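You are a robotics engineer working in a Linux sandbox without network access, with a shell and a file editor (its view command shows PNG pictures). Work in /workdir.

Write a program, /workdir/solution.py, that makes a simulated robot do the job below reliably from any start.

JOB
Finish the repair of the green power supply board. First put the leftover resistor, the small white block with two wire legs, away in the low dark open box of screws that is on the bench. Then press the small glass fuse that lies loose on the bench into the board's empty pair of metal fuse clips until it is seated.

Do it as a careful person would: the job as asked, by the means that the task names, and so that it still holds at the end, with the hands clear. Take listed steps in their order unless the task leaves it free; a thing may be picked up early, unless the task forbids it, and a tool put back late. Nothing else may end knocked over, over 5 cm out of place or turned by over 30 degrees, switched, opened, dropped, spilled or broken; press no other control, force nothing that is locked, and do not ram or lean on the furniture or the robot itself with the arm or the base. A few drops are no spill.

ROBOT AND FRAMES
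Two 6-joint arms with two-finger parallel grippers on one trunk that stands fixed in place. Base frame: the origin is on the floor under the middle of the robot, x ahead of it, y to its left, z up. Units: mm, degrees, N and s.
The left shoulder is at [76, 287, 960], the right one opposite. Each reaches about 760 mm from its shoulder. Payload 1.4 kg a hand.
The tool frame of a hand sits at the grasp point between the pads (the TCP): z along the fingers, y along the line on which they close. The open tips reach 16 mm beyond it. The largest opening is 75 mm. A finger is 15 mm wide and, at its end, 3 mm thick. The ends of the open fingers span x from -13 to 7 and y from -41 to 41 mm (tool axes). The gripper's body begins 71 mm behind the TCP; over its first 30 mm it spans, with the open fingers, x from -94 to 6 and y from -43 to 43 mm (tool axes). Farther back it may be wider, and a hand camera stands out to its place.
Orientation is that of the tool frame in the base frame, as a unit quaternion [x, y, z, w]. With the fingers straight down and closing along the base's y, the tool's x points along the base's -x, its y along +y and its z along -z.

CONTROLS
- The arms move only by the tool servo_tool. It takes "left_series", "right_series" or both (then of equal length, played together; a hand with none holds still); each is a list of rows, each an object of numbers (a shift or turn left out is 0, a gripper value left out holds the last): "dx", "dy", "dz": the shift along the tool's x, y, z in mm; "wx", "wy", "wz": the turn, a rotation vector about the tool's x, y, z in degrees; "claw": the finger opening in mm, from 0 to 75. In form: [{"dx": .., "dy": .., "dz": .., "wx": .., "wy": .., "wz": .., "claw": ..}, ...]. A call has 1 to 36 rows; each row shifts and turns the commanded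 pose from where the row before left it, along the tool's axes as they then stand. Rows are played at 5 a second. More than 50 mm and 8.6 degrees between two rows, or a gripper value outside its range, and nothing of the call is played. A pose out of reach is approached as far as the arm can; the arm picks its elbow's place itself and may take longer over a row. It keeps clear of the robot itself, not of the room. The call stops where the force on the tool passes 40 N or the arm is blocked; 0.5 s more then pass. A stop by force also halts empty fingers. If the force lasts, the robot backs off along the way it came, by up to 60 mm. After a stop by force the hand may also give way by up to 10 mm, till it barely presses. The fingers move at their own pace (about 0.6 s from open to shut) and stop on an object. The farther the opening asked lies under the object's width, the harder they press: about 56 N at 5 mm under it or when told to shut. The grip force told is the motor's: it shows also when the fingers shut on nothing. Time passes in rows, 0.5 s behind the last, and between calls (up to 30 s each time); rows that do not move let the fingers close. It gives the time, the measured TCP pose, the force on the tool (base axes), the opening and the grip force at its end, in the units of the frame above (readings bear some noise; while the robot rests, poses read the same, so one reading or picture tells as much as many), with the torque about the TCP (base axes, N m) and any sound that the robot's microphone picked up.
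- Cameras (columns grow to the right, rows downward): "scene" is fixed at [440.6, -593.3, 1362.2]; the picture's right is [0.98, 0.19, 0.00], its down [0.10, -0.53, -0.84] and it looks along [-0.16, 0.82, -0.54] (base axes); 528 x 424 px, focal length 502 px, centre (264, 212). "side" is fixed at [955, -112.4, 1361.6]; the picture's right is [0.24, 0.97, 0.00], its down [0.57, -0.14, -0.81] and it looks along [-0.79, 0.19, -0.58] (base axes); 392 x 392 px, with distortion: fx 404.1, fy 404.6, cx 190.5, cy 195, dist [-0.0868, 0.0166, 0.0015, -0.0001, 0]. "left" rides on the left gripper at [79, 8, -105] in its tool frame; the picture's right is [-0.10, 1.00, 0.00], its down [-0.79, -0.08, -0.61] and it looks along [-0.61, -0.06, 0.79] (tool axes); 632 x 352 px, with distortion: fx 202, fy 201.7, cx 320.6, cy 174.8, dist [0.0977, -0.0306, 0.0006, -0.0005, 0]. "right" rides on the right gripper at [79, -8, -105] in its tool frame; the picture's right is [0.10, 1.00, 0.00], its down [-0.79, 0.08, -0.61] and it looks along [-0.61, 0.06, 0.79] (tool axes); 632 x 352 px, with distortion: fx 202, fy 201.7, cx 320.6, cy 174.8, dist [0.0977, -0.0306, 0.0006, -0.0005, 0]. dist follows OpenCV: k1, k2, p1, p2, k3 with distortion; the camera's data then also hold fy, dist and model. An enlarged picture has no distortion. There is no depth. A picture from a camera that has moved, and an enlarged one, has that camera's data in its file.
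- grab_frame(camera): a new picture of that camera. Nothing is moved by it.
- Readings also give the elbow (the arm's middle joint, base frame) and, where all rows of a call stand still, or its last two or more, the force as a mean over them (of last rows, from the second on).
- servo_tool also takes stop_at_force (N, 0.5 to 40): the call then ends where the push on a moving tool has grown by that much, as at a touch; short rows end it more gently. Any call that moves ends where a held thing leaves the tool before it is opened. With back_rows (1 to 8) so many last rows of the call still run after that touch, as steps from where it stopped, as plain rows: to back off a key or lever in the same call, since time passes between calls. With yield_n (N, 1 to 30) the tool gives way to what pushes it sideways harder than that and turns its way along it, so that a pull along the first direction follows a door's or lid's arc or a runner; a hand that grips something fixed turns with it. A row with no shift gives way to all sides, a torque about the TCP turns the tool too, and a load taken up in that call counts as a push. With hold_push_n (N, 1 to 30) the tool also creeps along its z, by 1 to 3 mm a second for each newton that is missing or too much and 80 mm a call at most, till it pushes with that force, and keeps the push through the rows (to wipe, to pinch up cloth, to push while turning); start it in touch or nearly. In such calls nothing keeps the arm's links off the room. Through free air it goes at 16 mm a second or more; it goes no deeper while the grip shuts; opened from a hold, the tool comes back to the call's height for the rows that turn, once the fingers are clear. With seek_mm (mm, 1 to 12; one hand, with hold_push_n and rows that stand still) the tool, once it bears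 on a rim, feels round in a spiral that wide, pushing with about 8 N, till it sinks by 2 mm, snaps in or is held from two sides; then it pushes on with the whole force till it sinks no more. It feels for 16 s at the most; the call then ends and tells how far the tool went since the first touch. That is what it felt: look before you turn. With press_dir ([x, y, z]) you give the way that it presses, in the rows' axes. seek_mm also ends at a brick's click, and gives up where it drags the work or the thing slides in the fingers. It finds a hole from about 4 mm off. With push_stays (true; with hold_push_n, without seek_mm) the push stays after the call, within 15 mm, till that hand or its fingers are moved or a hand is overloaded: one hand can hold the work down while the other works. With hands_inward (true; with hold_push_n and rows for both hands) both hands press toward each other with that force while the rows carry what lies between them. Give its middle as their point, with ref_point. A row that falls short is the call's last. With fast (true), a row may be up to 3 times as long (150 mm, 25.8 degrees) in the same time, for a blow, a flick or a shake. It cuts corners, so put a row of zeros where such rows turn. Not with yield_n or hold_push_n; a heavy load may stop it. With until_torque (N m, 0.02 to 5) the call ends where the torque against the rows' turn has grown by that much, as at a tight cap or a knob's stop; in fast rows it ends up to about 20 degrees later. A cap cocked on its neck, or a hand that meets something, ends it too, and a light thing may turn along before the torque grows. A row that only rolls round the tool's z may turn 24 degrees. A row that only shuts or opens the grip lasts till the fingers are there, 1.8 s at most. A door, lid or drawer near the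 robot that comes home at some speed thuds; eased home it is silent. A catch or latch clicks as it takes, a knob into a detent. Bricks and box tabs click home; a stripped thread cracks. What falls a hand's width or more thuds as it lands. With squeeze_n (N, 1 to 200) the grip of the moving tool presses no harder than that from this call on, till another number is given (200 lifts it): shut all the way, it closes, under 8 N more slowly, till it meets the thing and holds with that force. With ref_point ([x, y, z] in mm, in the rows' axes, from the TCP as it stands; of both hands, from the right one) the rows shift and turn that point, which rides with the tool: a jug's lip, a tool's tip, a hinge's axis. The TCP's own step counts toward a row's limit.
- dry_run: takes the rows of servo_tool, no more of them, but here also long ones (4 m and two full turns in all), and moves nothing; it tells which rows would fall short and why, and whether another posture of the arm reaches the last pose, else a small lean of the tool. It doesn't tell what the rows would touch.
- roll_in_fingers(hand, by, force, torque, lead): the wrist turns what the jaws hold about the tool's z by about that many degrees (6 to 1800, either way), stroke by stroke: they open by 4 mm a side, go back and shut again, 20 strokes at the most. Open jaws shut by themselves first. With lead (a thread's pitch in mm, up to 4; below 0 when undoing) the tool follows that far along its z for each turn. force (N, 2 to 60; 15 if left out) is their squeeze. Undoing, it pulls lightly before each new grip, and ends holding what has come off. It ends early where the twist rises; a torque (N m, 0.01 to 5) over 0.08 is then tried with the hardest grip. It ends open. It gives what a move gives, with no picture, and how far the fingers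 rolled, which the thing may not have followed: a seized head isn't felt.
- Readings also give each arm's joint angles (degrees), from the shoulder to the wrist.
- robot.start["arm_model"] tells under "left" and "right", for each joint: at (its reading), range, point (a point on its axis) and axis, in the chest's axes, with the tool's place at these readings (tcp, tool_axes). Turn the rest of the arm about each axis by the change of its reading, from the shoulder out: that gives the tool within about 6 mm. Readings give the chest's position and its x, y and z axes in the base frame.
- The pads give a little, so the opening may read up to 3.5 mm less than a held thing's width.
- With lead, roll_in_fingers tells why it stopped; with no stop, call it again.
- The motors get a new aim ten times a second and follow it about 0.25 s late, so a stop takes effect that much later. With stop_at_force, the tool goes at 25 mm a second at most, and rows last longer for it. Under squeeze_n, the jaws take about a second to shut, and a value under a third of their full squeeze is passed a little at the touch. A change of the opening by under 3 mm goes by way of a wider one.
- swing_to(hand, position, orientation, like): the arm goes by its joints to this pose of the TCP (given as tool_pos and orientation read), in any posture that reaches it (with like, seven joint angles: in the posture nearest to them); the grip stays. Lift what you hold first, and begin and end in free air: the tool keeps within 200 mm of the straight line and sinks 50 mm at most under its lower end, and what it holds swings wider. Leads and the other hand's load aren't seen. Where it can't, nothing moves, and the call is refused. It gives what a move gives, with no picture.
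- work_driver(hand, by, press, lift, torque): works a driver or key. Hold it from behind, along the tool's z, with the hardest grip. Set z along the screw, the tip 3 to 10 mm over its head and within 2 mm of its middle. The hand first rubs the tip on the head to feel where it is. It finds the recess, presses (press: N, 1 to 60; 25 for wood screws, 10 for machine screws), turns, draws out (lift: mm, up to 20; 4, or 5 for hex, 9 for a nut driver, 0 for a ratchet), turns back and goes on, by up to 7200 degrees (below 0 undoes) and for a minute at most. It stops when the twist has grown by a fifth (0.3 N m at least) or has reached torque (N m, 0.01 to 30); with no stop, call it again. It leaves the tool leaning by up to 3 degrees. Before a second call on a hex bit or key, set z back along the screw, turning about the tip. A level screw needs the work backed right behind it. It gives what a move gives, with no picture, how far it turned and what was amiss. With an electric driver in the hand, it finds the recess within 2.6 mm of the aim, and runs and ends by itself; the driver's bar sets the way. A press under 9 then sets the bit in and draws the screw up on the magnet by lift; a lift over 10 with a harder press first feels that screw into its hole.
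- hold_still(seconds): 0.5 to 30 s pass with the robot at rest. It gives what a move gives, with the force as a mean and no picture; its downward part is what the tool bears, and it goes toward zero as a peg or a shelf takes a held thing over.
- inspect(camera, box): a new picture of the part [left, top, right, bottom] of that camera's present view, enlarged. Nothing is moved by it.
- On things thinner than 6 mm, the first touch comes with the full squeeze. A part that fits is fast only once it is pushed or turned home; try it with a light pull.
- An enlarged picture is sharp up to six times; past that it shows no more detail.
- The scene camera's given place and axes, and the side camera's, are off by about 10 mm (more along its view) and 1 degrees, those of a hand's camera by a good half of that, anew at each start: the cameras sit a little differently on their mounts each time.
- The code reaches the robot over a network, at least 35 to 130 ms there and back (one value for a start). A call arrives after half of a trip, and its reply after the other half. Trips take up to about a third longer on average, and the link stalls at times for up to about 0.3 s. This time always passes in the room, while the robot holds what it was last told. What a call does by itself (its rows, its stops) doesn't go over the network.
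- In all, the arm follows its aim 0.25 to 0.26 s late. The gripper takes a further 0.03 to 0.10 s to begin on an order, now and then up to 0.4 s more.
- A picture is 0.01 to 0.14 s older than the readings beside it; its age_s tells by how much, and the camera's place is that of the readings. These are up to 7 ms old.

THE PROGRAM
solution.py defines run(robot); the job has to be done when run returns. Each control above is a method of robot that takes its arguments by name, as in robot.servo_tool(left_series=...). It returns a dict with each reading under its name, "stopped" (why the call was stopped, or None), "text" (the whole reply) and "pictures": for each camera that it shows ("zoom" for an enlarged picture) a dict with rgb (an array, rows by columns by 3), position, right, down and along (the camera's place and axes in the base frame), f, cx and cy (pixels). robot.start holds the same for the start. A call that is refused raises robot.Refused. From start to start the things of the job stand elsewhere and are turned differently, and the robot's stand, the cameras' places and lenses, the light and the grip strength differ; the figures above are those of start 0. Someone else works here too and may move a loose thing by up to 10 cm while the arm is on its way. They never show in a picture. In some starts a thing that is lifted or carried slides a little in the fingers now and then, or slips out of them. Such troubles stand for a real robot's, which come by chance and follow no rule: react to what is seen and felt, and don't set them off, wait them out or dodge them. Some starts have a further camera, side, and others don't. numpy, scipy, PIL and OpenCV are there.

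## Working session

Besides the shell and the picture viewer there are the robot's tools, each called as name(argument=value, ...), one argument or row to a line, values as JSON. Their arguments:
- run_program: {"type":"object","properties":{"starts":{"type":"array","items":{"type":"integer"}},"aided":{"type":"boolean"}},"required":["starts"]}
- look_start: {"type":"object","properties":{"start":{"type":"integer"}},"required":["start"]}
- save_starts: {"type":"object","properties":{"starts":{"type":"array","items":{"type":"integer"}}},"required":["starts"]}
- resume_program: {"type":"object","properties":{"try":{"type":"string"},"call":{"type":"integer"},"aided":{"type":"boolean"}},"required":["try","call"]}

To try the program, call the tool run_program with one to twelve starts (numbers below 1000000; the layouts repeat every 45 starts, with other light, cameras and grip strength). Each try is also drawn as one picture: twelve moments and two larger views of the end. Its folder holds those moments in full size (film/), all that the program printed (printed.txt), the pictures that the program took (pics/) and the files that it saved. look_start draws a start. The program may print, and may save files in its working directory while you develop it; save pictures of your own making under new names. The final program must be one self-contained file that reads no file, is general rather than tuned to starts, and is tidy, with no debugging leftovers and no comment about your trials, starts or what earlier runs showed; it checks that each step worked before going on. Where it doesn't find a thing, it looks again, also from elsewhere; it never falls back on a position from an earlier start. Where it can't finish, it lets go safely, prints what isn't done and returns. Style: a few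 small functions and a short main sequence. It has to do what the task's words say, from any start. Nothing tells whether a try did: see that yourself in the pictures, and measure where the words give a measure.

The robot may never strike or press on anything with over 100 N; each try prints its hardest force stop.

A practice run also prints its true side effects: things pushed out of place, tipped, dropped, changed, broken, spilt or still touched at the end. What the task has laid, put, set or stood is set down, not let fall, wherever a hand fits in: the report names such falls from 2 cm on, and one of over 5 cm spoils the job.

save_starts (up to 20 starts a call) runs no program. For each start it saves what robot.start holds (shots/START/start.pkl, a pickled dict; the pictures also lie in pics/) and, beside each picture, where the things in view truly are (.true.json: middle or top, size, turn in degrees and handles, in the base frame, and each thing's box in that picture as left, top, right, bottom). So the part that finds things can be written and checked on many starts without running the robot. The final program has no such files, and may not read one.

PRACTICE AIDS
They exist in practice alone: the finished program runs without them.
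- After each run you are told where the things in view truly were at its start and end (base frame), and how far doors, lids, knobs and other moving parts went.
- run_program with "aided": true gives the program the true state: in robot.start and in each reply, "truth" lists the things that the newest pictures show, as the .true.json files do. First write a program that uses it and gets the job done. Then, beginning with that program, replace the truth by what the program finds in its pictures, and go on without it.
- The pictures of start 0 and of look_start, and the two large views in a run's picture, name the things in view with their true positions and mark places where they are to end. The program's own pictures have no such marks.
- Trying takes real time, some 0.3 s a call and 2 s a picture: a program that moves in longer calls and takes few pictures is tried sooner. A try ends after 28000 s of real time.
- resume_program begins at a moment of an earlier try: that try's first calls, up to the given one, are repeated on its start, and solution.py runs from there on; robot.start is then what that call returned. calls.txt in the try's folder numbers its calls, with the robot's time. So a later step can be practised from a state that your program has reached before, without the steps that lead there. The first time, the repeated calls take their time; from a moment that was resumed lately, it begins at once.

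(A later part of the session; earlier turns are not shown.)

```bash
cd /workdir; sed -n 520,860p final_candidate1.py
```

```text
        for _ in self.viewpoints:
            x, y = self.viewpoints[0]
            self.viewpoints = self.viewpoints[1:] + self.viewpoints[:1]
            self.arm.rise()
            self.arm.go((x, y, BENCH + 190), 0, 0)
            self.pose = self.find(self.arm.look((x + 30, y, BENCH), 2))
            if self.pose is not None:
                return
        raise Trouble(f'the {self.NAME} is not to be seen')

    def locate(self):
        if self.pose is None:
            self.search()
        return self.pose

    def keep(self, pose, sure):
        self.pose = pose if sure else None
        if not sure:
            raise Trouble(f'the {self.NAME} is not where it was')

    def approach(self, heights, lean, point=TIP, claw=None):
        """Come down over the thing, lined up with it and looking again at each height; gives the heading."""
        place = at(self.locate())
        yaw = self.arm.easiest(place, heading(self.pose) + self.GRIP_TURN, lean)[0]
        self.arm.rise()
        for height in heights:
            self.arm.go(at(self.pose) + height * UP, yaw, lean, point, claw)
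            self.track(25 if height > 55 else 10)
            yaw = nearest(heading(self.pose) + self.GRIP_TURN, yaw)
        return yaw


class Box(Thing):
    NAME, AREA, RIM = 'box', (400, 220), BENCH + 52

    def find(self, wide):
        fits = []
        for spot in spots(wide, self.RIM - 22, dark_patch, 2):
            view = self.arm.look(spot, 2.5)
            for yaw in range(0, 180, 30):
                pose, mark = view.fit(BOX, frame(turn(z=yaw), spot + 22 * UP), 25, 20, (5, 5, 25))
                fits.append((view.at_height(self.RIM, pose), mark))
        return best_of(fits, .56)

    def track(self, reach=12):
        view = self.arm.look(at(self.pose), 1.5)
        pose, mark = view.fit(BOX, self.pose, max(reach, 12), 12, (6, 6, 8))
        self.keep(view.at_height(self.RIM, pose), mark > .4)


class Board(Thing):
    NAME, AREA = 'board', (380, -60)

    def find(self, wide):
        for spot in spots(wide, BOARD_HEIGHT, green_patch, 2):
            pose, count = fit_board(self.arm.look(spot, 3.5), frame(place=spot) @ inv(BOARD_MIDDLE), 180, 150)
            if count >= 12:
                return self.arm.level_by(pose)

    def track(self, reach=10):
        pose, count = fit_board(self.arm.look(at(self.pose, (0, 22, 0)), 2.2), self.pose, 10, reach + 15)
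        self.keep(pose, count >= (7 if norm(at(pose) - at(self.pose)) < 4 else 9))

    def lean(self):
        """How far the hand has to lean to reach the clips."""
        return self.arm.easiest(at(self.locate()), heading(self.pose), LEAN)[1]

    def way_to_clips(self, point, behind=0):
        """From a point of the hand to the middle of the clips, or so far behind it; measured anew."""
        self.track()
        way = -turn(z=heading(self.pose)) @ at(inv(self.pose) @ self.arm.pose, point)
        return way - turn(z=self.arm.yaw) @ (behind, 0, 0)

    def tip_height(self):
        return at(inv(self.pose), self.arm.tip)[2]


class Part(Thing):
    floor = BENCH

    def find(self, wide):
        fits = []
        for spot in spots(wide, BENCH + self.RADIUS, lone_speck, 6):
            fits.append(self.arm.look(spot, 6).fit(self.FAR, frame(place=spot), 9, 25, (0, 5, 90)))
            if fits[-1][1] > .42:
                break
        return best_of(fits, .3)

    def track(self, reach=5):
        """Close to the fingers and in their shadow, a weak match leaves the pose as it is."""
        view = self.arm.look(at(self.pose), 4 if reach > 10 or self.RADIUS > 4 else 6)
        pose, mark = view.fit(self.FAR if reach > 10 else self.NEAR, self.pose, reach, 15, (0, 6, max(reach / 2, 4)))
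        if mark > .28 or self.arm.tip[2] > self.floor + 25:
            self.keep(view.at_height(self.floor + self.RADIUS, pose), mark > .2)


class Resistor(Part):
    NAME, AREA, FAR, NEAR = 'resistor', (330, 140), RESISTOR, RESISTOR
    RADIUS, WIDTH, OPENING, PLAY = 4.5, 10, 21, 2


class Fuse(Part):
    NAME, AREA, FAR, NEAR = 'fuse', (370, -170), FUSE, GLASS
    RADIUS, WIDTH, OPENING, PLAY = 2.6, 5.2, 14, .9


class FuseByItsEnds(Fuse):
    GRIP_TURN, WIDTH, OPENING, PLAY = 90, 20, 36, 2.5


def best_of(fits, least):
    pose, mark = max(fits, key=lambda found: found[1], default=(None, 0))
    return pose if mark > least else None


# ---------------------------------------------------------------- the job

def calibrate(arm):
    """Find where the camera sits on the hand, from the fingertips seen against bare bench."""
    for y in (430, 330, 500):
        arm.go((410, arm.out * y, BENCH + 105), 0, 0, claw=55)
        model, tips = Shape(finger_shape(arm.opening)), arm.pose @ frame(place=TIP)
        for zoom, across, depth in ((4, 18, 24), (5, 6, 12)):
            view = arm.look(at(tips), zoom)
            tips, _ = view.fit(model, tips, across, depth, (0, 0, 2))
        tips, mark = view.fit(model, tips, 1, 2, (0, 0, 1))
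        if mark > .72:
            arm.mount = frame(place=TIP) @ inv(tips) @ view.camera
            arm.bare_spot = np.array([440, arm.out * y, BENCH])
            return
    raise Trouble('the fingertips are not to be seen')


def pick_up(arm, part, lean, behind):
    """Set the fingers' corners on the bench, so far behind the part's middle, and close them."""
    def error(reach=5):
        part.track(reach)
        return at(part.pose) - turn(z=yaw) @ (behind, drag, part.RADIUS) - arm.tip

    def set_down(gap):
        arm.lower(error, gap)
        arm.touch_down(2)
        part.floor = arm.tip[2] - .45    # the unloaded fingers hover
        return error(8) @ turn(z=yaw)

    yaw, drag = part.approach((110, 55), lean, claw=part.OPENING + 10), 0
    if abs(set_down(8)[1]) < 2:    # a first touch tells where the bench is and how closing fingers drag the hand aside
        before = arm.tip
        arm.grip(part.OPENING)
        drag = np.clip((arm.tip - before) @ turn(z=yaw)[:, 1], -1.2, 1.2)
    for slack in (1, 1, 1.2, 1.4, 1.7, 2):
        arm.lift(part.floor + 24)
        arm.grip(part.OPENING)
        along, across, _ = set_down(3)
        if abs(along) < slack * part.RADIUS / 2 and abs(across) < slack * part.PLAY:
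            break
    else:
        raise Trouble(f'the fingers do not get round the {part.NAME}')
    held, part.pose = arm.in_hand(at(part.pose)), None
    arm.close_on()
    if abs(arm.opening - part.WIDTH + 1.1) > 1:
        arm.grip(part.OPENING)
        raise Trouble(f'the fingers did not get the {part.NAME}')
    arm.held = held
    arm.lift(part.floor + 25)


def put_down(arm, yaw=25, pitch=0):
    """Lay what the hand holds on the bare bench, level or pitched; gives its pose there."""
    arm.rise()
    for height in (120, 30):
        arm.go(arm.bare_spot + height * UP, yaw, pitch - tilts(inv(arm.held), 0)[1])
    arm.touch_down(4.4)
    pose = frame(turn(z=arm.yaw), at(arm.pose @ arm.held))
    arm.let_go(arm.opening + 10, 28)
    return pose


def put_away_resistor(arm, box, resistor):
    def error():
        box.track()
        return at(box.pose) - at(arm.pose @ arm.held) - turn(z=yaw) @ (3, 0, 0)

    box.locate()
    if arm.held is None:
        pick_up(arm, resistor, 15, 4)
    yaw = box.approach((85, 40), 15, at(arm.held))
    arm.lower(error, 6)
    arm.touch_down(4.4)
    if arm.tip[2] > box.RIM - 15:
        raise Trouble('the resistor does not go down into the box')
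    arm.let_go(18, box.RIM + 30 - arm.tip[2])


def room_behind(lean):
    """How far behind the clips' middle the fingers' corners fit between the clips."""
    return 58 / lean


def measure_held(arm):
    """The camera cannot tell whether the fuse sits higher or farther ahead; closing fingers mostly change its height."""
    guess = arm.pose @ arm.held
    view = arm.look(at(guess), 6)
    seen, mark = view.fit(GLASS, guess, 4, 0, (0, 6, 2))
    if mark > .45:
        back, _, above = at(inv(guess), view.eye)
        raised = guess @ frame(place=UP * np.clip(-.65 * view.onto(guess, seen)[0, 3] * above / back, -2, 2))
        arm.held = inv(arm.pose) @ raised @ frame(place=at(view.onto(raised, seen)))


def lay_in_clips(arm, board, fuse):
    """Bring the fuse in level, and let it go only once it is down between the clips' walls."""
    def error():
        return board.way_to_clips(at(arm.held), .5)    # a little short, as pressing moves it ahead

    def fingers_down():
        return board.tip_height() < 5.5

    lean = board.lean()
    if arm.held is None:
        pick_up(arm, fuse, np.clip(27, lean - 6, lean), room_behind(lean))
    yaw = board.approach((85, 60), LEAN, at(arm.held))
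    for _ in range(4):
        arm.lower(error, 28)
        measure_held(arm)
        along, across, height = -arm.lower(error, 7.5, fingers_down) @ turn(z=yaw)
        if (height < 7.5 or fingers_down()) and abs(along) < 1.7 and abs(across) < np.clip(10.5 - 1.1 * height, .7, 1.7):
            return arm.let_go(15, 28)
        arm.lift(arm.tip[2] + 32)
    fuse.pose = put_down(arm)
    raise Trouble('the fuse does not go down between the clips')


def press_home(arm, board):
    """Press on the glass with the corners of the shut fingers; tells whether the clips snapped.

    It takes a quick stroke: under a slow push the wrist gives way and the fingers roll the fuse."""
    behind, strokes = room_behind(board.lean()), [20, 28]
    if norm(arm.tip - at(board.pose)) > 60:
        board.approach((85, 50), LEAN)
    arm.grip(0)
    for _ in range(8):
        miss = arm.lower(lambda: board.way_to_clips(TIP, behind), 13, lambda: arm.snapped)
        if norm(miss[:2]) < 1.6 and not arm.snapped:
            arm.stroke(miss * (.6, .6, 1) + 7 * UP, strokes.pop(0))
        arm.lift(arm.tip[2] + 30)
        if arm.snapped or not strokes:
            return arm.snapped
    raise Trouble('the fingers do not get onto the fuse')


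def take_from_clips(arm, board):
    """The fingers lean more for this, so that they reach under the fuse's middle and still miss the clips."""
    yaw = board.approach((85, 50), 33, claw=11)
    for _ in range(5):
        along, across, height = -arm.lower(lambda: board.way_to_clips(TIP, 2), 4.6) @ turn(z=yaw)
        if abs(along) < 1.5 and abs(across) < 1.5 and height < 4.6:
            arm.close_on()
            if 2.5 < arm.opening < 5.3:
                arm.held = arm.in_hand(arm.tip + turn(z=yaw) @ (2, 0, 1.5))
                return arm.lift(arm.tip[2] + 28)
            arm.grip(11)
        arm.lift(arm.tip[2] + 28)
    raise Trouble('the fuse does not come out of the clips')


def roll_fuse(arm, fuse):
    """Take the fuse by its ends and lay it down again an eighth of a turn on."""
    ends = FuseByItsEnds(arm)
    ends.pose, fuse.pose = fuse.pose, None
    persist(pick_up, arm, ends, 2, 5)
    fuse.pose = put_down(arm, arm.yaw, 40) @ frame(turn(z=90))


def seat_fuse(arm, board, fuse):
    """A fuse that the clips do not take is laid in anew, and from the second time on rolled a little first."""
    for failures in range(18):
        persist(lay_in_clips, arm, board, fuse)
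        if persist(press_home, arm, board):
            return
        print('The clips did not snap; taking the fuse out again.')
        with suppress(Trouble):    # a fuse that has got away is looked for on the bench
            persist(take_from_clips, arm, board)
            fuse.pose = put_down(arm)
            if failures:
                roll_fuse(arm, fuse)
    raise Trouble('the fuse does not snap into the clips')


def park(arm):
    if arm.held is not None:
        put_down(arm)
    arm.rise()
    arm.go((250, 400 * arm.out, 1000), 0, 0)


def persist(step, arm, *things):
    """Try a step till it has worked, going up and clear after each failure."""
    for _ in range(4):
        try:
            return step(arm, *things)
        except Trouble as trouble:
            print(f'Trying again, as {trouble}.')
        with suppress(Trouble):
            arm.rise()
    return step(arm, *things)


def run(robot):
    left, right = Arm(robot, 'left'), Arm(robot, 'right')
    to_do = ['put the resistor in the box', 'seat the fuse']
    try:
        for arm in (left, right):
            if arm.pose[2, 3] < 950:
                arm.shift((-60, 0, 70))
        park(right)
        persist(calibrate, left)
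        persist(put_away_resistor, left, Box(left), Resistor(left))
        to_do.pop(0)
        park(left)
        persist(calibrate, right)
        seat_fuse(right, Board(right), Fuse(right))
        to_do.pop(0)
        park(right)
    except Exception as trouble:
        print(f'Giving up, as {trouble}.')
        for arm in (left, right):
            with suppress(Exception):
                persist(park, arm)
    print('Not done: ' + ', '.join(to_do) if to_do else 'Done.')
```

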